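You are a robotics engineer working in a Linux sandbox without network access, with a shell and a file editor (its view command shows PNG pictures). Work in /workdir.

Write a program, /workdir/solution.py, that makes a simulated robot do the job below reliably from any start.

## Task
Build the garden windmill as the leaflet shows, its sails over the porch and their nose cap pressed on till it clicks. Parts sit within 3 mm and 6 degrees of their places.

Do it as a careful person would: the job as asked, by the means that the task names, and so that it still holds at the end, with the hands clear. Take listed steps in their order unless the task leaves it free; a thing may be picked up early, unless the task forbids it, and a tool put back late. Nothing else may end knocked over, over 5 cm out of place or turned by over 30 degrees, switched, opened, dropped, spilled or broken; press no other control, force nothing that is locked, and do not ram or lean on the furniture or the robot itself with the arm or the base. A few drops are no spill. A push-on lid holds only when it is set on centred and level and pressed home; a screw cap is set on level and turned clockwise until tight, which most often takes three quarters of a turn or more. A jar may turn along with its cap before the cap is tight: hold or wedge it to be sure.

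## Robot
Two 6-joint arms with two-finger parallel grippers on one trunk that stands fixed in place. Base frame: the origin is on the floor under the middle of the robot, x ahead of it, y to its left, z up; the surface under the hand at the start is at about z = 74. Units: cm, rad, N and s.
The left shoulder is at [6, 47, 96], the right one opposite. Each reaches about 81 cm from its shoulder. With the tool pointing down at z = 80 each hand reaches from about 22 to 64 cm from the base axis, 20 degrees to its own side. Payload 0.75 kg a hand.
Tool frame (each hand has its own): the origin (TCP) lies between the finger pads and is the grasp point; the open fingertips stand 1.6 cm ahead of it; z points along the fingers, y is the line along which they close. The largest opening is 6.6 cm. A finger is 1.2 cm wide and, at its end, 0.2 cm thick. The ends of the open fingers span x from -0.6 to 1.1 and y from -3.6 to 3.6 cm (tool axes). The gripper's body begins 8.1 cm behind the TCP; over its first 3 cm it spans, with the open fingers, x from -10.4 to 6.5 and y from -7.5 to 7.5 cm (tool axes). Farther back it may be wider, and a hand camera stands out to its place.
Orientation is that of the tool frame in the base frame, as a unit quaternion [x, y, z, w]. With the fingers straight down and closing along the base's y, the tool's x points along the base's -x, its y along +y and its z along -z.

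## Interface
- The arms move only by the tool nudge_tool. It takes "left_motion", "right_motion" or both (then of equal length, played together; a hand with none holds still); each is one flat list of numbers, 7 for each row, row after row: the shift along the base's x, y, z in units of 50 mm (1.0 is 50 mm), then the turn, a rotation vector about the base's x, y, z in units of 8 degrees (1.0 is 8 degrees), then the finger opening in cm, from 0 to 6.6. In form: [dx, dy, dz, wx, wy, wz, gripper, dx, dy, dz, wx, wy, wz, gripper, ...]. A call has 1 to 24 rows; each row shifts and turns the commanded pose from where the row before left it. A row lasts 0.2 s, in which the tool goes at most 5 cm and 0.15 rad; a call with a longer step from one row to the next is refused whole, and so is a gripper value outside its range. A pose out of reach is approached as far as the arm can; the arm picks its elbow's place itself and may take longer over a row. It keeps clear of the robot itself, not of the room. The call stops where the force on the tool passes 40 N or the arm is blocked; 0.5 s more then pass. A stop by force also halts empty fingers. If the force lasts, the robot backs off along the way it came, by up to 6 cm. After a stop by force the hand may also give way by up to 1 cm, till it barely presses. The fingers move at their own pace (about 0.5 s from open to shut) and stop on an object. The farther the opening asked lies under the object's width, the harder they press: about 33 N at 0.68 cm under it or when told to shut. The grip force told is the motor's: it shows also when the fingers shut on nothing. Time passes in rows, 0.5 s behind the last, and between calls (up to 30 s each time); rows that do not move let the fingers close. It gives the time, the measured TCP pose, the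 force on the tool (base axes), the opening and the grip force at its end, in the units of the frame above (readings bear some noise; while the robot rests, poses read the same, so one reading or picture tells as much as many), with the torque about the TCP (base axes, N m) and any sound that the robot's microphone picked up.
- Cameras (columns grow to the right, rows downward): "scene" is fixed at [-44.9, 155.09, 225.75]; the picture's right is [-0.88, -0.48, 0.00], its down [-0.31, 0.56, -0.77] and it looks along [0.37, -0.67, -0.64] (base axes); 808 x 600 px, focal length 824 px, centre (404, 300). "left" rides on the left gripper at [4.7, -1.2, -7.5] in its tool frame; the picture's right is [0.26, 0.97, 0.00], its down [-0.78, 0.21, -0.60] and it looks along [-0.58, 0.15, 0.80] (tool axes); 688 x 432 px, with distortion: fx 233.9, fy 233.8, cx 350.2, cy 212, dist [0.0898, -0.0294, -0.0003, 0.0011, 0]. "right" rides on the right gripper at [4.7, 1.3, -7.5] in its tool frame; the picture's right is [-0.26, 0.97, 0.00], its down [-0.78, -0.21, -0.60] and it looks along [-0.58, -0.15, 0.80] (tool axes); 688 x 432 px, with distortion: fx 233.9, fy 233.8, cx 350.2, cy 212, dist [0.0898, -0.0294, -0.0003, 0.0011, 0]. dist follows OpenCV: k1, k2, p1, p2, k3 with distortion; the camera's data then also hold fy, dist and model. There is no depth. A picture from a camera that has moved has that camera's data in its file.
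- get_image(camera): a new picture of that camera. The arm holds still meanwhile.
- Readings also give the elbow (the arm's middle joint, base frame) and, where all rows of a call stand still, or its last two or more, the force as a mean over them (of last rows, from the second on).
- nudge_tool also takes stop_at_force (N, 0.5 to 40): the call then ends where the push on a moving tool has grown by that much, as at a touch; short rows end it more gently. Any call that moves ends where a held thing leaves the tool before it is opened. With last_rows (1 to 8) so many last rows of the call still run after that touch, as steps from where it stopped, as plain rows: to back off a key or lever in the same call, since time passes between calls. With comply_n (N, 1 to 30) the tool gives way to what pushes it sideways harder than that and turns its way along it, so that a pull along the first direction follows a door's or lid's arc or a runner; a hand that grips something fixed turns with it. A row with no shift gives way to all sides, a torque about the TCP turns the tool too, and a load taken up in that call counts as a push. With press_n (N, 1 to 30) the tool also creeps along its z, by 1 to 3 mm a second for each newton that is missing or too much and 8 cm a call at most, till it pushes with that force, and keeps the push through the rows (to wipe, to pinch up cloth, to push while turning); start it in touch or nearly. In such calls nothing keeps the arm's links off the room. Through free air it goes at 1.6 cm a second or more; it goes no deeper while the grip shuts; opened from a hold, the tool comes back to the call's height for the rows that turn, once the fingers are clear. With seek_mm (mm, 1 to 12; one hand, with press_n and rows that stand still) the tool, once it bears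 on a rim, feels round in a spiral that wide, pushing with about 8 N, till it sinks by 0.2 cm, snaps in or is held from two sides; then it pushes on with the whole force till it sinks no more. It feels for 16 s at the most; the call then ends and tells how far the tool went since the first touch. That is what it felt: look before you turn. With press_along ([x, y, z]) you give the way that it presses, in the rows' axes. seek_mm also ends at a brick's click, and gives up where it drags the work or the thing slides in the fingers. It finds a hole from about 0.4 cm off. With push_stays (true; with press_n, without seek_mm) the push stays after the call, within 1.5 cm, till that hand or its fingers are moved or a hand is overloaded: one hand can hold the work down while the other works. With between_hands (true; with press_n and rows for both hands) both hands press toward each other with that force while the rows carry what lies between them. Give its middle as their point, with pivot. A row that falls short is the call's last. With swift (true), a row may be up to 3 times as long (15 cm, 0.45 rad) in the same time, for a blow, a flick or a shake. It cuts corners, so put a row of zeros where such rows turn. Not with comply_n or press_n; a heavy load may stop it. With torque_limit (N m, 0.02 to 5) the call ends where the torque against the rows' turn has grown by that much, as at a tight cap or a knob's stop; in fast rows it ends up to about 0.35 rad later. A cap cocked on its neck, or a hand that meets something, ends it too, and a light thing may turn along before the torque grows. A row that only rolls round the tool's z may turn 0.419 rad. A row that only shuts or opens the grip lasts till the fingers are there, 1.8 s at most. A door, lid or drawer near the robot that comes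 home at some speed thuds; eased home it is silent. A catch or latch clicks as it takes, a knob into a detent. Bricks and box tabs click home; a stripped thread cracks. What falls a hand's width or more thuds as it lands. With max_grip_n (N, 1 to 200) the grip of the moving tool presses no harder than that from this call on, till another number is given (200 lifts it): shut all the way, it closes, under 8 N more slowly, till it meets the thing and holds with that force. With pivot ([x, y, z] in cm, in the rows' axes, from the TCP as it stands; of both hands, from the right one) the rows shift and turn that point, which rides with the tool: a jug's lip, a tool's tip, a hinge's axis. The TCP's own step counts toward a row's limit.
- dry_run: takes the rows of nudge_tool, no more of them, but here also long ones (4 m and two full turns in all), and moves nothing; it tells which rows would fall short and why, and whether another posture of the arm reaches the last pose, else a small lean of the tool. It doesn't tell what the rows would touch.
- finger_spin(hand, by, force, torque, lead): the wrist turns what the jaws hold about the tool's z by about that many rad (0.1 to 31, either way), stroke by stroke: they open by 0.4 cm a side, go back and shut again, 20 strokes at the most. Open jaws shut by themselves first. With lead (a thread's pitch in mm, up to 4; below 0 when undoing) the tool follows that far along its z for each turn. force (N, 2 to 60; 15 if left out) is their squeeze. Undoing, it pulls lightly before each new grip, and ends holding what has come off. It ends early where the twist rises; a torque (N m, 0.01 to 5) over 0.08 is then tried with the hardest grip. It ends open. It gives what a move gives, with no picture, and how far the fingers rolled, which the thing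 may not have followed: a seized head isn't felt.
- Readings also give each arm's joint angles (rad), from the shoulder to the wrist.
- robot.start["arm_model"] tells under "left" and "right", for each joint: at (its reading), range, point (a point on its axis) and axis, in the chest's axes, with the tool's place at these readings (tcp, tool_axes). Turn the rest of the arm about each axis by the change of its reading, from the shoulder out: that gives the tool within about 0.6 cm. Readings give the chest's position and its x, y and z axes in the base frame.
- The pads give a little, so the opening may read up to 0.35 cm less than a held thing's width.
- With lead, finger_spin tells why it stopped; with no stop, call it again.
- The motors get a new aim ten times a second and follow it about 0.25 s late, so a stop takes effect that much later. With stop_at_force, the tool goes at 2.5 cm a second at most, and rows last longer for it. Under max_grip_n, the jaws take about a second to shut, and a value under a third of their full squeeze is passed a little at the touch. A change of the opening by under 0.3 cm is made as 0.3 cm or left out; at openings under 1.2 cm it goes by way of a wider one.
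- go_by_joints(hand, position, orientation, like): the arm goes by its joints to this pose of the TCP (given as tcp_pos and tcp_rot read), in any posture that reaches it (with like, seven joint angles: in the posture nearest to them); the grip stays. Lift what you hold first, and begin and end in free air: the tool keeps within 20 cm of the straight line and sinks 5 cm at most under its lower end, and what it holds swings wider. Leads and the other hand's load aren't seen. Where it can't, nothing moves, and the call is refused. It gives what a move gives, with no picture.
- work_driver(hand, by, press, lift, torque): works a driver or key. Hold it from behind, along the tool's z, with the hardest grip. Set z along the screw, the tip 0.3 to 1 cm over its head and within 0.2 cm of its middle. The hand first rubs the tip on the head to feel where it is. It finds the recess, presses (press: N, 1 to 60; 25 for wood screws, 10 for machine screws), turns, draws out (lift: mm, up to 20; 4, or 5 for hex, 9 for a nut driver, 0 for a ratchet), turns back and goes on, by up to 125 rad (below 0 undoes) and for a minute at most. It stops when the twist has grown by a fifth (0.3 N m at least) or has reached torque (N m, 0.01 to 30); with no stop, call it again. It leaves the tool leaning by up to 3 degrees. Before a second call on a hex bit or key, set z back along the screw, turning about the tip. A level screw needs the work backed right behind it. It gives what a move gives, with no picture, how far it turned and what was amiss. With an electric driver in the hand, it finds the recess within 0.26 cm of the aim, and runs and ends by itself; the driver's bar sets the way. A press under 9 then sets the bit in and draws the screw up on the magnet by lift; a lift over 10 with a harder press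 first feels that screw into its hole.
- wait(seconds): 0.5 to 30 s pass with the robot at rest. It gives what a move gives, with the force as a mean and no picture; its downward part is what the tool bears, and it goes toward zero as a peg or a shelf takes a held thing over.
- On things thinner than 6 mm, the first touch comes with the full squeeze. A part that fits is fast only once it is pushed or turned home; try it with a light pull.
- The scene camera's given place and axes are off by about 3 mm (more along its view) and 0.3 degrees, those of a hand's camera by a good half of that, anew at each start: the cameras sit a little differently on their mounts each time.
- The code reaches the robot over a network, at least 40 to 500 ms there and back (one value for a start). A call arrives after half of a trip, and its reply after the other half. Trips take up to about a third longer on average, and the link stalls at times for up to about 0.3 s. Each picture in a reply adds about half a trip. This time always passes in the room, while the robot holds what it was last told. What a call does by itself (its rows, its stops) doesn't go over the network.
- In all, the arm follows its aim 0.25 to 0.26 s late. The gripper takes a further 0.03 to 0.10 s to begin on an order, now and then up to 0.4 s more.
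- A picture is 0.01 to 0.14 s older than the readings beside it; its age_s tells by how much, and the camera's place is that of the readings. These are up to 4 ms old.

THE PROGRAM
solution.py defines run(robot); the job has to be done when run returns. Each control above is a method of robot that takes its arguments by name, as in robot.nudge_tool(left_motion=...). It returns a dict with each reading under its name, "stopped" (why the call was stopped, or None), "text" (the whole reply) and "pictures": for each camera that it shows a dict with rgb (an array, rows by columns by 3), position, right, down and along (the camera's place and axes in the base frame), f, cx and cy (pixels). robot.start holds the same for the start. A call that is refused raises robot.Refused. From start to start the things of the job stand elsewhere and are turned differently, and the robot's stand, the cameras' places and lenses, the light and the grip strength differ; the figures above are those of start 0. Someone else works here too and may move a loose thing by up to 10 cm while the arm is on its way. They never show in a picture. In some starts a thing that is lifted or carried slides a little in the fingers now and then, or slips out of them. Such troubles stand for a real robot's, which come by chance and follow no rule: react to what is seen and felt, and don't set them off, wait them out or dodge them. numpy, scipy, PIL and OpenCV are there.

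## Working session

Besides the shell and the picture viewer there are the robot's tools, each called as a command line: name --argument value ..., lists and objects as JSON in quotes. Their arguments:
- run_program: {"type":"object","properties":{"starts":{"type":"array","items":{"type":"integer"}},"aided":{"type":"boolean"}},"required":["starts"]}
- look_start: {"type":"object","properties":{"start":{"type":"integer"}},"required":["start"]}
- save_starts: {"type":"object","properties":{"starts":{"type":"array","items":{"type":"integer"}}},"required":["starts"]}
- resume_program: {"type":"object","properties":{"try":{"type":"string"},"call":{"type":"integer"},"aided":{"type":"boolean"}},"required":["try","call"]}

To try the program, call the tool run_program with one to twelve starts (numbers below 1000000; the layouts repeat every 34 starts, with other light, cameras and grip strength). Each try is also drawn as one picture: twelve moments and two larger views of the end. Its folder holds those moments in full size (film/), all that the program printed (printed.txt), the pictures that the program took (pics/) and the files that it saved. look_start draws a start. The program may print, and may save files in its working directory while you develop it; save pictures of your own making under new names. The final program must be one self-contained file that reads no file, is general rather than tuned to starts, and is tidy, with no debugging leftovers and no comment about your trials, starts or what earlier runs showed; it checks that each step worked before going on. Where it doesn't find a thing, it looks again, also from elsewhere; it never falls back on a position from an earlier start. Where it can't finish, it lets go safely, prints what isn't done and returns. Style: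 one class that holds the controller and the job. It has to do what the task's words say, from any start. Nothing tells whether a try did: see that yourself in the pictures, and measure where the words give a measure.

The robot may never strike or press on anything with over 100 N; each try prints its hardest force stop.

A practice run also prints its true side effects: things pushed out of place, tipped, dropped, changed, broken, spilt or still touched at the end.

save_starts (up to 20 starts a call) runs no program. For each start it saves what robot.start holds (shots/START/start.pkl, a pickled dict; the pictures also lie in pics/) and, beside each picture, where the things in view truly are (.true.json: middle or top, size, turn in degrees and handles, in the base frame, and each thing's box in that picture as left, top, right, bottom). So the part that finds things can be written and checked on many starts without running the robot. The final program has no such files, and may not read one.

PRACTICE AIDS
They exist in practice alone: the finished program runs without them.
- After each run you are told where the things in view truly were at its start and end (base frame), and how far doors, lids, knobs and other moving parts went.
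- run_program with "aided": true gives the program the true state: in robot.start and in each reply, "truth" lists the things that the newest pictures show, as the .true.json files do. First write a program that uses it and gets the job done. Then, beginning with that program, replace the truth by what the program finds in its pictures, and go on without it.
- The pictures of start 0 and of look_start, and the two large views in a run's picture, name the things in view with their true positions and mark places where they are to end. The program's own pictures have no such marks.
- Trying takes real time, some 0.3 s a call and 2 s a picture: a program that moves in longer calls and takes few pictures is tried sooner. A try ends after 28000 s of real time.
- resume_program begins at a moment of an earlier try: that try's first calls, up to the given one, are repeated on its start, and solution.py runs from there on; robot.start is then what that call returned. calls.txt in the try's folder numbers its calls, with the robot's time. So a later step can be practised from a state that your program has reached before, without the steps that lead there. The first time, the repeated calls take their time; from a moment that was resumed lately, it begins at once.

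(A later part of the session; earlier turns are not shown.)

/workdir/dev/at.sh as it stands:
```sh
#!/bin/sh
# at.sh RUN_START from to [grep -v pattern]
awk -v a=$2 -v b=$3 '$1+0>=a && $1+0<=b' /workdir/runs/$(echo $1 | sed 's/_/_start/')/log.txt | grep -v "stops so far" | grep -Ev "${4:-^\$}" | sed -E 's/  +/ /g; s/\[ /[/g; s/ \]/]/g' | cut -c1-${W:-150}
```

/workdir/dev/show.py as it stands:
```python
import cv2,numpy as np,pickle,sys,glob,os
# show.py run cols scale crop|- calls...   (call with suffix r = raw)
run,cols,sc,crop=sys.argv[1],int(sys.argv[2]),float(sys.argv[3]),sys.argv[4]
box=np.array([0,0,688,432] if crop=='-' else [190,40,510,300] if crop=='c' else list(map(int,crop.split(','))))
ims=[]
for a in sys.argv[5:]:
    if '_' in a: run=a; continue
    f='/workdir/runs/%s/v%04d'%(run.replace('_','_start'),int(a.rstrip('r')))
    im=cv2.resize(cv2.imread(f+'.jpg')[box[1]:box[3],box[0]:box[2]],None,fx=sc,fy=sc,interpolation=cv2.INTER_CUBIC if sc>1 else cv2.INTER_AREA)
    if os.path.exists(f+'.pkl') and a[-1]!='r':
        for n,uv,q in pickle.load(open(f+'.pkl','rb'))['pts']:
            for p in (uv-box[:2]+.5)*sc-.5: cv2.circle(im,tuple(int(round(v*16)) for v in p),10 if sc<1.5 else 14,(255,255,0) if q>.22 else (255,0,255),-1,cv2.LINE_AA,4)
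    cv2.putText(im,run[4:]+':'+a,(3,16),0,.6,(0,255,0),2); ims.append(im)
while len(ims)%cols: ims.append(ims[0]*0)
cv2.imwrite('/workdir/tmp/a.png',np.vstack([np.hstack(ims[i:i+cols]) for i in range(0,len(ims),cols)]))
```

```bash
cd /workdir; ls src dev; wc -l src/*; df -h . | tail -1
```

```text
dev:
at.sh
ba.py
base.py
debug.py
det.py
dims.py
drops.py
ed.py
edges.py
ends.py
facing.py
fall.py
fing.py
force2.py
full.py
heldbench.py
heldset.py
heldshow.py
kerr.py
kreg.py
lean.py
lg.sh
lib.py
map.py
mk.sh
mock.py
mockall.sh
mont.py
o1.py
offs.py
paint.py
plan0.py
plan1.py
plan2.py
plan3.py
probe_body.py
q2.py
q3.py
q4.py
qual.py
refit.py
relays.sh
restbench.py
rough.py
shapes.py
show.py
stiff.py
tr.sh
tries.py
ups.py
vcore.py
x_release.py
zoom.py

src:
a_geom.py
b_models.py
c_arm.py
d_vision.py
e_belief.py
f_motion.py
g_plan.py
h_job.py
   117 src/a_geom.py
   228 src/b_models.py
   154 src/c_arm.py
   440 src/d_vision.py
   487 src/e_belief.py
   114 src/f_motion.py
   287 src/g_plan.py
   570 src/h_job.py
  2397 total
/dev/vda        252G   48G   34G  60% /
```

```bash
cd /workdir; W=220 dev/at.sh 052_180 805 860
```

```text
805 lower [-0.06 0. -0.03 0. 0. 0.] [0. 0. 0.]
806 look left dec:43 foo:31 cre:61 rac:51 sma:30 med:43 lar:45 roo:60 rai4:46 rai5:72 rai7:35 rai1:62 rai6:35 rai2:66 flo:49
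807 look right dec:33 foo:30 cre:68 rai4:54 rai5:59 rai6:67 rai3:56 rai7:69 roo:55 nos:70 flo:50
812 look right dec:28 foo:31 cre:64 roo:54 rai4:55 rai6:64 rai5:66 rai3:53 rai7:54 rai2:56 rai8:59 nos:61 flo:59
813 look left dec:43 foo:28 cre:62 flo:58 rac:51 sma:41 med:39 lar:46 roo:59 rai4:45 rai5:76 rai7:46 rai1:65 rai6:36 rai2:64
813 left floor True [-0.04 0.04 0. -0. -0. 0.01]
813 ===== shaft cpu 223
813 plan shaft to floor skew 0.00 right 0.08 0.80 0.64
816 look right roo:73 fin:51 red:23 cre:91 blo:58 sha:32
820 look right blo:76 sha:27 roo:77
820 at grip [-0.01 -0.01 0.01 0. 0. -0.]
823 look right blo:61 roo:74 cre:83 sha:6
823 held 0.59 [0.04 -0. -0.03 -0. -0. 0.]
826 look right flo:54 sma:46 med:41 rac:24 rai4:43 rai3:58 sha:15
828 look left dec:29 foo:22 flo:38 sma:29 med:29 cre:64 lar:32 rai4:43 rai3:65 rai1:36 rai2:42 rai7:18 rac:60 nos:61 rai6:48 sha:4
829 look right flo:56 sma:49 med:46 rac:23 rai4:43 rai3:58 sha:15
833 look left dec:27 foo:23 flo:40 sma:29 med:30 cre:56 lar:30 rai4:44 rai3:68 rai1:38 rai2:43 rai7:37 rac:57 nos:59 rai6:54 sha:19
834 look right sma:44 dec:47 med:50 flo:62 rac:24 rai4:41 rai6:72 rai3:62 sha:14
834 hover [0. 0. 1.05] [0.02 -0. 1.03 -0. -0. 0.] [-0. -0.01 -0.04]
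835 lower [0.03 -0.01 0.72 -0. -0. 0.] [0. 0. -0.]
836 lower [0.04 -0.03 0.4 -0. -0. 0.] [0. 0. -0.]
837 lower [0.04 -0.04 0.09 -0. -0. 0.] [0. 0. -0.]
838 lower [0.08 -0.04 -0.05 -0. -0. 0.] [0. 0. -0.]
839 look left dec:28 foo:23 flo:36 sma:26 med:29 cre:57 lar:27 rai4:48 rai3:68 rai1:38 rai2:43 rai7:36 rac:58 nos:61 rai6:53 sha:9
840 look right dec:50 med:43 sma:49 flo:63 rac:32 rai4:49 rai3:61 rai6:65 sha:24
845 look right flo:58 sma:47 med:34 dec:28 rac:39 rai4:42 rai3:67 sha:12
846 look left dec:24 foo:24 flo:42 sha:15 sma:41 med:30 cre:52 lar:25 rai3:66 rai4:46 rai1:41 rai2:38 rai7:33 rac:56 nos:61 rai6:54
846 left shaft False [0. 0. 0. 0. 0. 0.]
849 upset shaft 1 [1.65 0.27 0.21 -0.01 -0.01 -0.26] 15.34
849 look right dec:35 foo:33 flo:49 med:26 lar:51 sma:46 rac:22 rai7:52 rai1:50 rai8:33 rai2:45 rai6:53 rai3:66 cre:69 nos:65 sha:38
851 upset shaft 1 [1.21 -0.15 0.8 0.05 0. -0.16] 18.44
851 look right dec:39 flo:34 rac:52 sma:25 med:42 lar:41 roo:63 rai5:45 rai8:28 rai1:43 rai4:48 sha:41
851 review shaft 2
851 TROUBLE Trouble with the shaft: the shaft does not sit right. ['advance', '<genexpr>', 'carry', 'deliver', 'confirm']
854 upset shaft 1 [-0.39 0.54 -0.02 -0.01 0.01 0.15] 15.45
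854 look right flo:39 dec:36 foo:33 sma:29 med:42 lar:35 cre:63 roo:49 rai2:57 rai1:60 rai3:44 sha:35
857 look right dec:44 flo:42 med:36 sma:21 lar:57 rac:37 rai6:56 rai3:53 rai2:82 rai7:52 nos:65 sha:14
859 upset shaft 1 [-0.95 -0.63 0.62 -0.06 -0.03 -0.1] 15.12
859 look right flo:32 cre:67 roo:72 nos:64 rai8:51 sha:34
859 review shaft 1
859 ===== shaft cpu 240
859 plan shaft to floor skew 0.00 right 0.29 0.80 -0.77
```

```bash
cd /workdir; cat src/h_job.py
```

```text
    # ------------------------------------------------------------ finding parts

    def survey(self):
        """Pictures of the whole table from both hands; after the first time, from other places."""
        views = []
        for x, y, heading, pitch in OUTLOOKS + self.random.uniform((-5, 0, -25, -8), (0, 4, 25, 0)) * bool(self.parts or self.failures):
            for hand, side in zip(HANDS, (1, -1)):
                tools = upright(x, side * y, np.array([106, 115]), side * heading * DEG) @ spin(Y, np.pi - pitch * DEG)
                postures = solve_joints(inv(SHOULDERS[hand]) @ tools)
                usable = (joint_room(postures) > 0) & (self.clearance(hand, postures, hand_balls(WIDEST), self.obstacles()) > 2)
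                if usable.any():
                    self.travel(hand, postures[usable.argmax()])
                    views.append(self.snap(hand))
        return views

    def take_stock(self):
        views = self.survey()
        self.anchor_cameras(views)
        for name in SEARCH_ORDER:
            found = self.discover(views, name, self.on_table)
            if name != "leaflet" and (not found or found.merit < SURE):
                self.unsure.append(name)
        self.learn_from(views, [name for name in self.parts if name != "leaflet"])
        for name in self.parts.keys() & LOOKALIKES:
            self.face_right_way(views, name)
        self.unsure = [name for name in self.unsure if name not in self.parts or not self.search_near(name)]

    def search_near(self, name):
        """Looks for a part afresh round the place where it should be; one that was aloft may lie on other things."""
        x, y, z = place_of(self.pose_of(name))
        views = list(self.look_around(np.array([x, y, max(z - 5, TABLE)])))
        return self.discover(views, name, lambda points: self.on_table(points) & (length(points[..., :2] - (x, y)) < 25),
                             self.aloft(name))

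    def nearer_hand(self, point):
        """The hand nearer to a point, after the other one has made room."""
        hand = HANDS[int(point[Y] < 0)]
        self.park(OTHER[hand])
        return hand

    def look_around(self, point, axis=UP, distance=28):
        """Pictures of a place, taken nearly along an axis, each from another side and with the camera turned another way."""
        hand = self.nearer_hand(point)
        postures = self.viewpoints(hand, point, distance)
        cameras = self.camera(hand, postures)
        sights = unit(place_of(cameras) - point)
        merits = np.abs(sights @ axis) * (sights[:, Z] > 0.4)
        for _ in range(min(3, len(postures))):
            best = merits.argmax()
            self.travel(hand, postures[best])
            yield self.snap(hand)
            turned, aside = length(cameras[:, :3, X] - cameras[best, :3, X]), length(sights - sights[best])
            merits = np.min([merits, 0.6 * turned, 0.5 + 0.7 * aside], axis=0)

    def make_out_front(self, name):
        """Looks at the ends of a nearly symmetric part till it is clear which way it faces."""
        pose, views = self.pose_of(name), []
        for view in self.look_around(apply(pose, [MODELS[name].middle])[0], pose[:3, Y], 15 + MODELS[name].radius):
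            views.append(view)
            self.observe(view, name, upset=self.upset_of(name)[name])
            self.face_right_way(views, name)
            if not self.reversible[name]:
                return
        self.reversible[name] = False

    def review(self, name):
        """Looks at a part from several sides; gives whether it is still there, and notes if it has risen from its seat."""
        point, eyes, score = apply(self.pose_of(name), [MODELS[name].middle])[0], [], 0
        hand, loose = self.nearer_hand(point), name in FITTINGS + ["deck"] and self.mounted(name)
        while len(eyes) < 3 and abs(score) < 2 and (posture := self.vantage(hand, point, [name], eyes)) is not None:
            self.travel(hand, posture)
            view = self.look(hand, **self.upset_of(name), **({name: (JOLT, np.eye(4))} if loose else {}))
            eyes.append(place_of(view.pose))
            score += 1 if name in view.found else -1
        self.trace("review", name, score)
        if loose and score > 0 and not self.sits(name, SEATS[name]):
            self.parts[name].seat = None
        self.reviewed = name if score > 0 else None
        return score > 0

    def find(self, name):
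        """Looks for a part where it should be, then round that place, then all over the table."""
        if name in self.parts:
            dropped = self.aloft(name) and not self.parts[name].on
            if not dropped and self.review(name):
                return
            base = self.chain(name)[-1]
            name = base if base != name and not self.review(base) else name
            self.unsure += [other for other in self.pile(name)[1:] if not self.parts[other].seat]
            if self.search_near(name):
                return
        if not self.discover(self.survey(), name, self.on_table):
            raise RuntimeError(f"the {name} is nowhere to be seen")

    # ------------------------------------------------------------ handling parts

    def holds(self, hand):
        return self.arms[hand].load and self.arms[hand].width > 0.2

    def check_load(self, hand, **upsets):
        """Sees how the part lies in the fingers now, also through the other hand's camera if that stands by.

        Gives the parts that were seen well. A hand's own camera sees a flat part edge on, which tells little.
        """
        arm, seen = self.arms[hand], set()
        if not self.holds(hand):
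            raise RuntimeError(f"the {arm.load} has left the hand")
        self.loosen(arm.load, (0.01, 0.003, 0.01, 0.003 / arm.grip.width, 0.005, 0.001), inv(self.hold(hand)) @ PAD)
        for eye in (OTHER[hand], hand):
            if eye == hand and arm.grip.width < 0.6:
                seen |= set(self.look(eye, **upsets).found) - {arm.load}
            elif not self.arms[eye].parked:
                seen |= set(self.look(eye, **upsets, **{arm.load: (SLIP, inv(self.hold(hand)) @ PAD)}).found)
        return seen

    def base_tips(self, hand, seat):
        """Looks at the held part and its seat; gives whether the base has tipped, or may have."""
        hinged = {} if seat.hinge is None else {seat.on: (TIP, seat.hinge)}
        seen = self.check_load(hand, **hinged)
        return any(base not in seen or length(self.off_seat(base, SEATS[base])[3:5]) > 0.04 for base in hinged)

    def reach_for(self, name, hand, grip):
        """Brings the open jaws round a part, looking at it on the way."""
        arm, upsets, lag = self.arms[hand], self.upset_of(name), np.zeros(3)
        self.travel(hand, self.posture(hand, drawn_back(self.pose_of(name) @ grip.pose, UP, STAND_OFF)))
        for base, (spread, axes) in upsets.items():
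            self.loosen(base, np.multiply(spread, 0.1), axes)
        if not {self.reviewed, *self.look(hand, **upsets).found} & set(self.chain(name)):
            raise RuntimeError(f"the {name} is not where it was")
        arm.grip, self.reviewed = grip, None
        self.set_jaws(hand, grip.opening)
        self.glide(hand, drawn_back(self.pose_of(name) @ grip.pose, UP, 1.0))
        for allowed in (0.3, 0.5):
            due = self.pose_of(name) @ grip.pose
            self.edge_to(hand, self.posture(hand, shifted(due, np.clip(0.6 * lag, -0.4, 0.4))))
            lag = place_of((due - self.tool(hand)) @ PAD)
            self.look(hand)
            self.trace("at grip", untwist(inv(self.pose_of(name) @ grip.pose @ PAD) @ self.tool(hand) @ PAD))
            if length(place_of((self.pose_of(name) @ grip.pose - self.tool(hand)) @ PAD)) < allowed:
                return
        raise RuntimeError(f"the jaws did not get round the {name}")

    def relax(self, hand):
        """Takes the strain off an arm where it stands."""
        self.arms[hand].push[:] = 0
        self.set_aim(hand, self.aims(hand, self.arms[hand].joints, 0))

    def shut(self, name, hand):
        """Shuts the jaws and checks by their opening that they have met the part."""
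        arm = self.arms[hand]
        self.set_jaws(hand, 0)
        if not -0.35 < arm.width - arm.grip.width < 0.2 + 3 * abs(arm.grip.skew):
            raise RuntimeError(f"the jaws missed the {name}")

    def take(self, name, hand, grip):
        """Grips a part, which the jaws centre and square up between them."""
        arm, part = self.arms[hand], self.parts[name]
        self.reach_for(name, hand, grip)
        arm.origin, arm.tries = spot_at(part.pose), 3
        if part.seat:
            arm.origin = changed(part.seat, pose=inv(self.pose_of(part.on)) @ part.pose)
        self.shut(name, hand)
        base = part.on
        self.pass_to(name, hand)
        if base in FIXTURES + SAILS:
            self.loosen(base, (0.1, 0.1, 0.005, 0.001, 0.001, 0.015))
        if grip.skew:
            part.pose = part.pose @ spin(Z, grip.skew - np.copysign(cocking(grip, arm.width), grip.skew))
            self.loosen(name, JOLT)
            return self.check_load(hand)
        pad = grip.pose @ PAD
        self.loosen(name, (0.03, 0.2, 0.03, 0.05, 0.01, 0.05), pad)
        motion = np.zeros((6, len(self.doubt)))
        motion[:, self.slots[name]] = adjoint(inv(pad))
        motion[:, self.slots[hand, "mount"]] = adjoint(inv(part.pose @ pad))
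        self.pin(motion, untwist(inv(PAD) @ self.hold(hand) @ pad), (9, 0.04, 9, 0.005 + 0.03 / grip.width, 9, 0.008))

    def over_seat(self, hand, seat, offset):
        """The tool's pose that holds its part so far off a seat, in the axes of its entry."""
        return shifted(self.seat_pose(seat), self.entry(seat)[:3, :3] @ offset) @ inv(self.hold(hand))

    def watch(self, hand, seat):
        """Brings the other hand's camera to a new place from which it sees the held part meet its seat."""
        name, eye = self.arms[hand].load, OTHER[hand]
        posture = self.vantage(eye, place_of(self.entry(seat)), [name, seat.on or name],
                               [] if self.arms[eye].parked else [place_of(self.camera(eye))],
                               place_of(self.seat_pose(seat) - self.pose_of(name)))
        if posture is not None:
            self.travel(eye, posture)
            seen = self.check_load(hand)
            if seat.on and not seen & set(self.pile(self.chain(seat.on)[-1])):
                self.unsure.append(seat.on)
                raise RuntimeError(f"the {seat.on} is not where it was")

    def hover(self, hand, seat, spot, trim):
        """Holds the part still at a spot off the seat, and learns by how much the aim has to be trimmed for that.

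        Gives whether the base has stayed at rest.
        """
        name = self.arms[hand].load
        for _ in range(4):
            if spot[Z] > seat.rim:
                self.poise(hand, self.over_seat(hand, seat, spot + trim), 0.5 * self.entry(seat)[:3, Z])
            else:
                self.edge_to(hand, self.posture(hand, self.over_seat(hand, seat, spot + trim)))
            trim -= 0.5 * np.clip(self.off_seat(name, seat)[:3] - spot, -0.3, 0.3) * (spot[Z] > seat.rim)
            if self.base_tips(hand, seat):
                self.trace("tips", self.off_seat(name, seat))
                return False
            off = self.off_seat(name, seat)
            self.trace("hover", spot, off, trim)
            if (np.abs(off - np.r_[spot, 0, 0, 0]) < np.add(seat.play, (0.03, 0.03, 0.13, 0.02, 0.02, 0.01))).all():
                break
        return True

    def lower(self, hand, seat, spot, trim):
        """Feels toward the seat in short steps, which press only lightly, till the part stops or its base gives way."""
        name, start, stalls, gives = self.arms[hand].load, self.entry(seat), 0, False
        off = self.off_seat(name, seat)
        while stalls < 2 and off[Z] > seat.short + 0.04 and not gives:
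            aside = spot[:2] + np.clip(off[:2] - spot[:2], -0.25, 0.25) * (off[Z] < min(seat.rim, 1.2) - 0.25)
            depth = max(off[Z] - (0.25 if seat.yields else 0.35), seat.short - 0.1) - 0.15 * stalls
            self.edge_to(hand, self.posture(hand, self.over_seat(hand, seat, np.r_[aside, depth] + trim)))
            if seat.yields and self.off_seat(name, seat)[Z] < seat.rim - 0.1:
                self.allow_lean(seat)
                gives = self.base_tips(hand, seat) or place_of(inv(start) @ self.entry(seat))[Z] < -0.25
            before, off = off, self.off_seat(name, seat)
            stalls = stalls + 1 if before[Z] - off[Z] < 0.1 else 0
            self.trace("lower", off, place_of(inv(start) @ self.entry(seat)))
        if not seat.yields:
            self.check_load(hand)

    def hold_serves(self, hand, seat):
        """Whether the hand can take its part into a seat as it lies in the fingers now."""
        arm = self.arms[hand]
        posture = self.joints_for(hand, self.over_seat(hand, seat, np.zeros(3))[None])
        return joint_room(posture) > -0.08 and self.clearance(hand, posture, hand_balls(arm.width), self.obstacles([arm.load]), True) > -0.3

    def insert(self, hand, seat):
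        """Offers the held part to its seat, each time where the opening most likely is, till it is in."""
        name, trim = self.arms[hand].load, np.zeros(3)
        height = min(self.off_seat(name, seat)[Z] + 0.3, seat.rim + 0.25)
        guesses = self.random.normal(size=(500, 2)) * self.random.choice([0.05, 0.1, 0.16], (500, 1))
        guesses[0] = 0
        weights = np.ones(len(guesses))
        for attempt in range(14):
            if seat.on and attempt in (2, 6, 10):
                if height > seat.rim:
                    self.glide(hand, self.over_seat(hand, seat, np.r_[0.25 * seat.start[:2], seat.rim + 1]))
                self.watch(hand, seat)
            if seat is not self.arms[hand].origin and not self.hold_serves(hand, seat):
                raise RuntimeError(f"the {name} has slid too far in the fingers")
            spot = np.r_[guesses[(fits_in(guesses[:, None] - guesses, 0.03) @ weights).argmax() * (attempt > 2)], height]
            clear = self.hover(hand, seat, spot, trim)
            if clear:
                self.lower(hand, seat, spot, trim)
            off = self.off_seat(name, seat)
            if off[Z] < seat.enough:
                return
            weights *= 1 - 0.8 * fits_in(guesses - off[:2], 0.02)
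            height = min(off[Z] + 0.4, seat.rim + (0.25 if clear else 1))
            self.settle()
            self.edge_to(hand, self.posture(hand, self.over_seat(hand, seat, np.r_[off[:2], height] + trim)), True)
        self.unsure.append(seat.on or name)
        raise RuntimeError(f"the {name} does not go in")

    def squeeze(self, hand, give):
        """Pushes the hands toward each other along the shaft, ever harder, till the nose clicks or they have closed in by `give`."""
        other, along = OTHER[hand], -self.entry(SEATS["nose"])[:3, Z]
        homes, trims = {side: self.tool(side) for side in HANDS}, dict.fromkeys(HANDS, 0)
< truncated lines 272-286 >
...ide].joints
                trims[side] += 0.5 * (miss - np.clip(miss, -0.002, 0.002))
                aims[side] = [self.aims(side, due, 0) + trims[side]]
            reply = self.drive(**aims)
            felt = max(length(reply[f"{side}_wrist_force"]) for side in HANDS)

    def point_at_nose(self, hand):
        """Leaves the nose on its pin and brings the shut fingertips up to its dome."""
        arm, seat = self.arms[hand], SEATS["nose"]
        grip, out = arm.grip, self.entry(seat)[:3, Z]
        self.let_go(hand, out)
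        self.seat("nose", changed(seat, pose=seat.pose @ move(z=0.15), play=(0.05, 0.05, 0.1, 0.04, 0.04, 0.02)))
        self.allow_lean(seat)
        self.look(hand)
        arm.grip = grip
        self.set_jaws(hand, 0)
        tool = self.tool(hand)
        tips = tool @ PAD @ move(np.clip(-3 * out @ tool[:3, X], -0.45, 0.45), 0, 0.3)
        tool = shifted(tool, place_of(self.pose_of("nose") @ move(z=MODELS["nose"].high[Z]) - tips))
        self.glide(hand, shifted(tool, 0.7 * out))
        self.edge_to(hand, self.posture(hand, tool))
        self.trace("dome", untwist(inv(tool) @ self.tool(hand)), self.off_seat("nose", seat))

    def press_home(self, hand):
        """Presses the nose on till it clicks, while the other hand holds the cap against it.

        If it slides in the jaws before it clicks, the fingertips push it the rest of the way.
        """
        other, plan = OTHER[hand], self.backing(self.pose_of("roof"), self.obstacles())[HANDS.index(hand)]
        if not plan:
            raise RuntimeError("no hand can hold the cap")
        self.reach_for("roof", other, plan.grip)
        self.shut("roof", other)
        self.squeeze(hand, 0.5)
        if not self.snapped:
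            self.point_at_nose(hand)
            self.squeeze(hand, 1.0)
        self.let_go(other, UP)

    def let_go(self, hand, out):
        """Opens the jaws and draws them back, as nearly by this direction as the arm's reach allows."""
        arm = self.arms[hand]
        if arm.load:
            self.pass_to(arm.load, None)
        self.relax(hand)
        self.set_jaws(hand, arm.grip.opening)
        arm.grip, tool = None, self.tool(hand)
        self.back_off(hand, [drawn_back(tool, way, share * STAND_OFF) for share in (1, 0.5) for way in (out, UP)])
        self.open_wide(hand)

    def confirm(self, hand, name, seat):
        """Sees whether a part that has been let go sits in its seat."""
        self.settle()
        self.enter(name, self.seat_pose(seat), np.add(seat.play, (0.07, 0.07, 0.12, 0.02, 0.02, 0.02)), seat.on, seat.lead)
        seen = [other for eye in (hand, OTHER[hand]) if not self.arms[eye].parked
                for other in self.look(eye, **{name: (JOLT, seat.lead)} if eye == hand else {}).found]
        self.trace("left", name, name in seen, self.off_seat(name, seat))
        if seat.hinge is not None and seat.on not in seen:
            self.unsure.insert(0, seat.on)
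        if not (name in seen and self.sits(name, seat) or self.review(name) and self.sits(name, seat)):
            raise RuntimeError(f"the {name} does not sit right")
        self.parts[name].seat = seat if seat.on else None

    def sits(self, name, seat):
        """Whether a part lies in its seat. A railing must not lean in its slot; the sails share the shaft's play."""
        off, slack = self.off_seat(name, seat), 2 if name in SAILS else 1
        if seat is SEATS["nose"]:
            return self.snapped
        if seat.hinge is not None and abs(off[Y] - off[3] * MODELS[name].high[Z]) > 0.18:
            return False
        turn = off[3:5] if name == "finial" else off[3:]
        return not seat.on or length(off[:3] * (0.5, 0.5, 1)) < 0.25 * slack and length(turn) < 5 * DEG * slack

    def deliver(self, hand, seat):
        """Takes the held part into a seat and leaves it there."""
        name = self.arms[hand].load
        if not self.entered(name, seat):
            out = self.entry(SEATS[name])[:3, Z] if self.entered(name, SEATS[name]) else UP
            self.back_off(hand, [shifted(self.tool(hand), share * LIFT * out) for share in (1, 0.5)], 0.7)
            self.park(OTHER[hand])
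            self.check_load(hand)
            self.trace("held", self.arms[hand].width, untwist(inv(PAD) @ self.hold(hand) @ self.arms[hand].grip.pose @ PAD))
            self.travel(hand, self.posture(hand, self.over_seat(hand, seat, seat.start)), 2.5)
            if not {name, seat.on or name} <= self.check_load(hand) or seat.on == "shaft":
                self.watch(hand, seat)
            self.glide(hand, self.over_seat(hand, seat, np.r_[0.25 * seat.start[:2], seat.rim + 1]))
        self.insert(hand, seat)
        self.arms[hand].tries = 0
        if seat is SEATS["nose"] and not self.snapped:
            self.press_home(hand)
        self.let_go(hand, self.entry(seat)[:3, Z])
        self.confirm(hand, name, seat)

    def carry(self, name, stations):
        """Takes a part on the first leg of a way through these stations; gives whether there is such a way."""
        for skew in np.array([0] if stations[0].seats[0].on else [0, 12, -12, 22, -22, 32, -32]) * DEG:
            plan = self.choose(self.source(name, skew), *stations)
            if plan:
                grip, seat = plan.grip, stations[0].seats[plan.end]
                self.trace("plan", name, "to", seat.on, "skew", skew, plan.hand, plan.cost, grip.width, grip.pose[Z, X])
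                if skew:
                    grip = Bag(pose=spin(Z, skew) @ grip.pose, width=grip.width, skew=skew, opening=WIDEST)
                self.park(OTHER[plan.hand])
                if not self.entered(name, seat):
                    self.relabel(name, MODELS[name].likes[plan.start])
                self.unsure.append(name)
                self.take(name, plan.hand, grip)
                self.deliver(plan.hand, seat)
                self.unsure.remove(name)
                return True
        return False

    def set_aside(self, name, way):
        """Takes a part, and first what lies on it, off the foot's way; best to where it is within easy reach later."""
        for top in self.pile(name)[::-1]:
            goal, spots = self.prospect(top, way[-1], 0.5), self.free_spots(top, way)
            spots.obstacles += goal.mill
            if not (self.carry(top, [spots, goal]) or self.carry(top, [spots, spots, goal])
                    or self.carry(top, [self.free_spots(top, way)])):
                raise RuntimeError(f"no hand can take the {top} away")

    def advance(self, name):
        """Takes a part to its seat or, where no grip allows that, to a place from which one does."""
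        for top in self.pile(name)[1:]:
            if not self.parts[top].seat:
                self.set_aside(top, [self.pose_of("foot")])
        if name == "nose":  # it pushes the sails home before it
            self.settle()
        goal = self.goal(name, [SEATS[name]])
        for side, plan in enumerate(self.backing(self.pose_of("roof"), self.obstacles()) if name == "nose" else ()):
            goal.table[side] += plan.cost if plan else np.inf
        if not any(self.carry(name, [self.free_spots(name) for _ in range(relays)] + [goal]) for relays in range(3)):
            raise RuntimeError(f"no hand can take the {name} to its place")

    def slide_foot(self, there):
        """Drags the foot by its peg toward a stance, as far as one grip allows. It is too heavy to lift."""
        way = drag_way(stance_of(self.pose_of("foot")), there)
        station = self.station("foot", standing(way))
        while True:
            counts = np.isfinite(station.table).cumprod(1).sum(1)
            costs = np.where(np.isfinite(station.table), station.table, 0).max(1) - counts
            side, number = divmod(costs.argmin(), costs.shape[1])
            if counts[side, number] < 2:
                raise RuntimeError("no hand can slide the foot")
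            if all(self.has_room(station, side, k, number) for k in range(counts[side, number])):
                break
        hand, grip = HANDS[side], station.thing.grips[number]
        self.park(OTHER[hand])
        self.unsure.append("foot")
        self.reach_for("foot", hand, grip)
        self.shut("foot", hand)
        self.trace("slide", way[0], there, counts[side, number], hand, grip.pose[Z, X])
        for step, tool in zip(np.diff(way, axis=0), station.tools[1:counts[side, number], number]):
            self.arms[hand].push[[0, 1, 5]] = DRAG * unit(step * SCRAPE) * SCRAPE
            held = inv(self.tool(hand)) @ self.pose_of("foot")
            self.glide(hand, tool, 1.2)
            self.relax(hand)
            self.enter("foot", standing(stance_of(self.tool(hand) @ held)), np.multiply(NUDGE, 0.4))
            if "foot" not in self.look(hand, **self.upset_of("foot")).found:
                raise RuntimeError("the foot has not followed the hand")
            slip = untwist(inv(self.pose_of("foot") @ grip.pose @ PAD) @ self.tool(hand) @ PAD)
            self.trace("slid", step, step[:2] @ tool[:2, :2], stance_of(self.pose_of("foot")), slip, self.arms[hand].width)
            if length(slip * (1, 1, 1, 3, 3, 3)) > 0.65:
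                break
        self.let_go(hand, UP)
        self.unsure.remove("foot")

    def true_up(self):
        """Moves the cap back over the foot's middle, from where the pushing has left it in the play of the joints."""
        plan = min(filter(None, self.backing(self.pose_of("roof"), self.obstacles())), key=lambda plan: plan.cost, default=None)
        if not plan:
            return
        hand, eye = plan.hand, OTHER[plan.hand]
        self.park(eye)
        self.reach_for("roof", hand, plan.grip)
        self.shut("roof", hand)
        posture = self.vantage(eye, place_of(self.pose_of("small")), ["foot", "floor", "red"])
        if posture is not None:
            self.travel(eye, posture)
        for _ in range(4):
            self.settle()
            seen = {name for side in HANDS for name in self.look(side).found}
            foot = self.pose_of("foot")
            cap, hub = inv(foot) @ self.pose_of("floor"), place_of(inv(self.pose_of("floor")) @ self.pose_of("red"))
            lean = upright(*place_of(cap)[:2], 0, yaw_of(cap) + np.clip(-hub[X] / hub[Y], -0.7 * DEG, 0.7 * DEG))
            self.trace("lean", place_of(cap), hub, yaw_of(cap) / DEG)
            if length(apply(lean, [0 * hub, hub]) - [0 * hub, hub]).max() < 0.1 or not seen & {"floor", *SAILS}:
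                break
            self.edge_to(hand, self.posture(hand, foot @ inv(foot @ lean) @ self.tool(hand)), True)
        self.let_go(hand, UP)

    def place_foot(self):
        """Slides the foot to where the hands can reach all seats, after clearing its way."""
        for slack in (1.2, 1.2, 0.6, 0.3):
            site = self.site()
            self.trace("site", stance_of(self.pose_of("foot")), site.legs, site.blockers, site.cost)
            if not site.legs:
                break
            for name in sorted(site.blockers, key=lambda name: len(self.pile(name))):
                self.set_aside(name, site.way[::3])
            for leg in np.repeat(site.legs, 10, axis=0):
                if length(stance_change(stance_of(self.pose_of("foot")), leg) * SCRAPE) > slack:
                    self.slide_foot(leg)
        self.sited = True

    # ------------------------------------------------------------ the whole job

    def free_hands(self):
        """Puts back what the hands hold and takes them away from whatever they touch."""
        for hand, arm in sorted(self.arms.items(), key=lambda item: bool(item[1].load)):
            if self.holds(hand) and arm.tries:
                arm.tries -= 1
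                self.deliver(hand, arm.origin)
            elif arm.grip:
                self.let_go(hand, -self.tool(hand)[:3, Z])

    def inspect(self):
        """Looks the mill over from both sides, and marks each of its parts that isn't seen for a closer look."""
        unseen, self.thudded = [name for name in STEPS if self.mounted(name) and name != "shaft"], False
        for hand in HANDS:
            self.park(OTHER[hand])
            posture = self.vantage(hand, place_of(self.seat_pose(SEATS["deck"])), set(unseen) & set(FITTINGS))
            if posture is not None:
                self.travel(hand, posture)
                seen = self.look(hand).found
                unseen = [name for name in unseen if name not in seen]
        self.trace("unseen", unseen)
        self.unsure += unseen

    def steps_left(self):
        """What is still to be mounted, in the leaflet's order; of the railings, the farthest from the rack come first."""
        left = [name for name in STEPS if not self.mounted(name)]
        if left and left[0] in RAILINGS:
            rack = place_of(self.pose_of("rack"))
            left.sort(key=lambda name: -length(place_of(self.seat_pose(SEATS[name])) - rack) if name in RAILINGS else 0)
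        return left

    def build(self):
        """Works through the steps; after trouble it frees the hands, finds the parts again and goes on."""
        step, checks = "survey", []
        while self.failures.count(step) < PATIENCE:
            try:
                self.free_hands()
                if self.table is None:
                    self.take_stock()
                elif self.unsure:
                    self.find(self.unsure[0])
                    self.unsure.pop(0)
                elif any(self.reversible.values()):
                    self.make_out_front(max(self.reversible, key=self.reversible.get))
                elif not self.sited:
                    step = "foot"
                    self.place_foot()
                elif self.thudded:
                    self.inspect()
                elif self.snapped and not self.mounted("nose"):
                    self.seat("nose", SEATS["nose"])
                elif self.steps_left():
                    step, checks = self.steps_left()[0], [self.true_up, self.inspect]
                    self.advance(step)
                elif checks:
                    checks.pop(0)()
                else:
                    break
            except Exception as trouble:
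                print(f"Trouble with the {step}: {trouble}.")
                self.failures.append(step)
        self.leave()

    def leave(self):
        """Lets go, takes the hands clear and tells how far the job has got."""
        for _ in range(6):
            try:
                self.free_hands()
                for hand in HANDS:
                    self.park(hand)
                break
            except Exception as trouble:
                print(f"Trouble in taking the hands clear: {trouble}.")
        left = [name for name in STEPS if not self.mounted(name) or name in self.unsure]
        print(f"Not done: {', '.join(left)}." if left else "The windmill is built and its nose cap has clicked.")


def run(robot):
    Windmill(robot).build()
```

```bash
cd /workdir; python dev/show.py 052_180 2 1 - 816r 820r 823r 823 834r 846r
```

```text
(no output)
```

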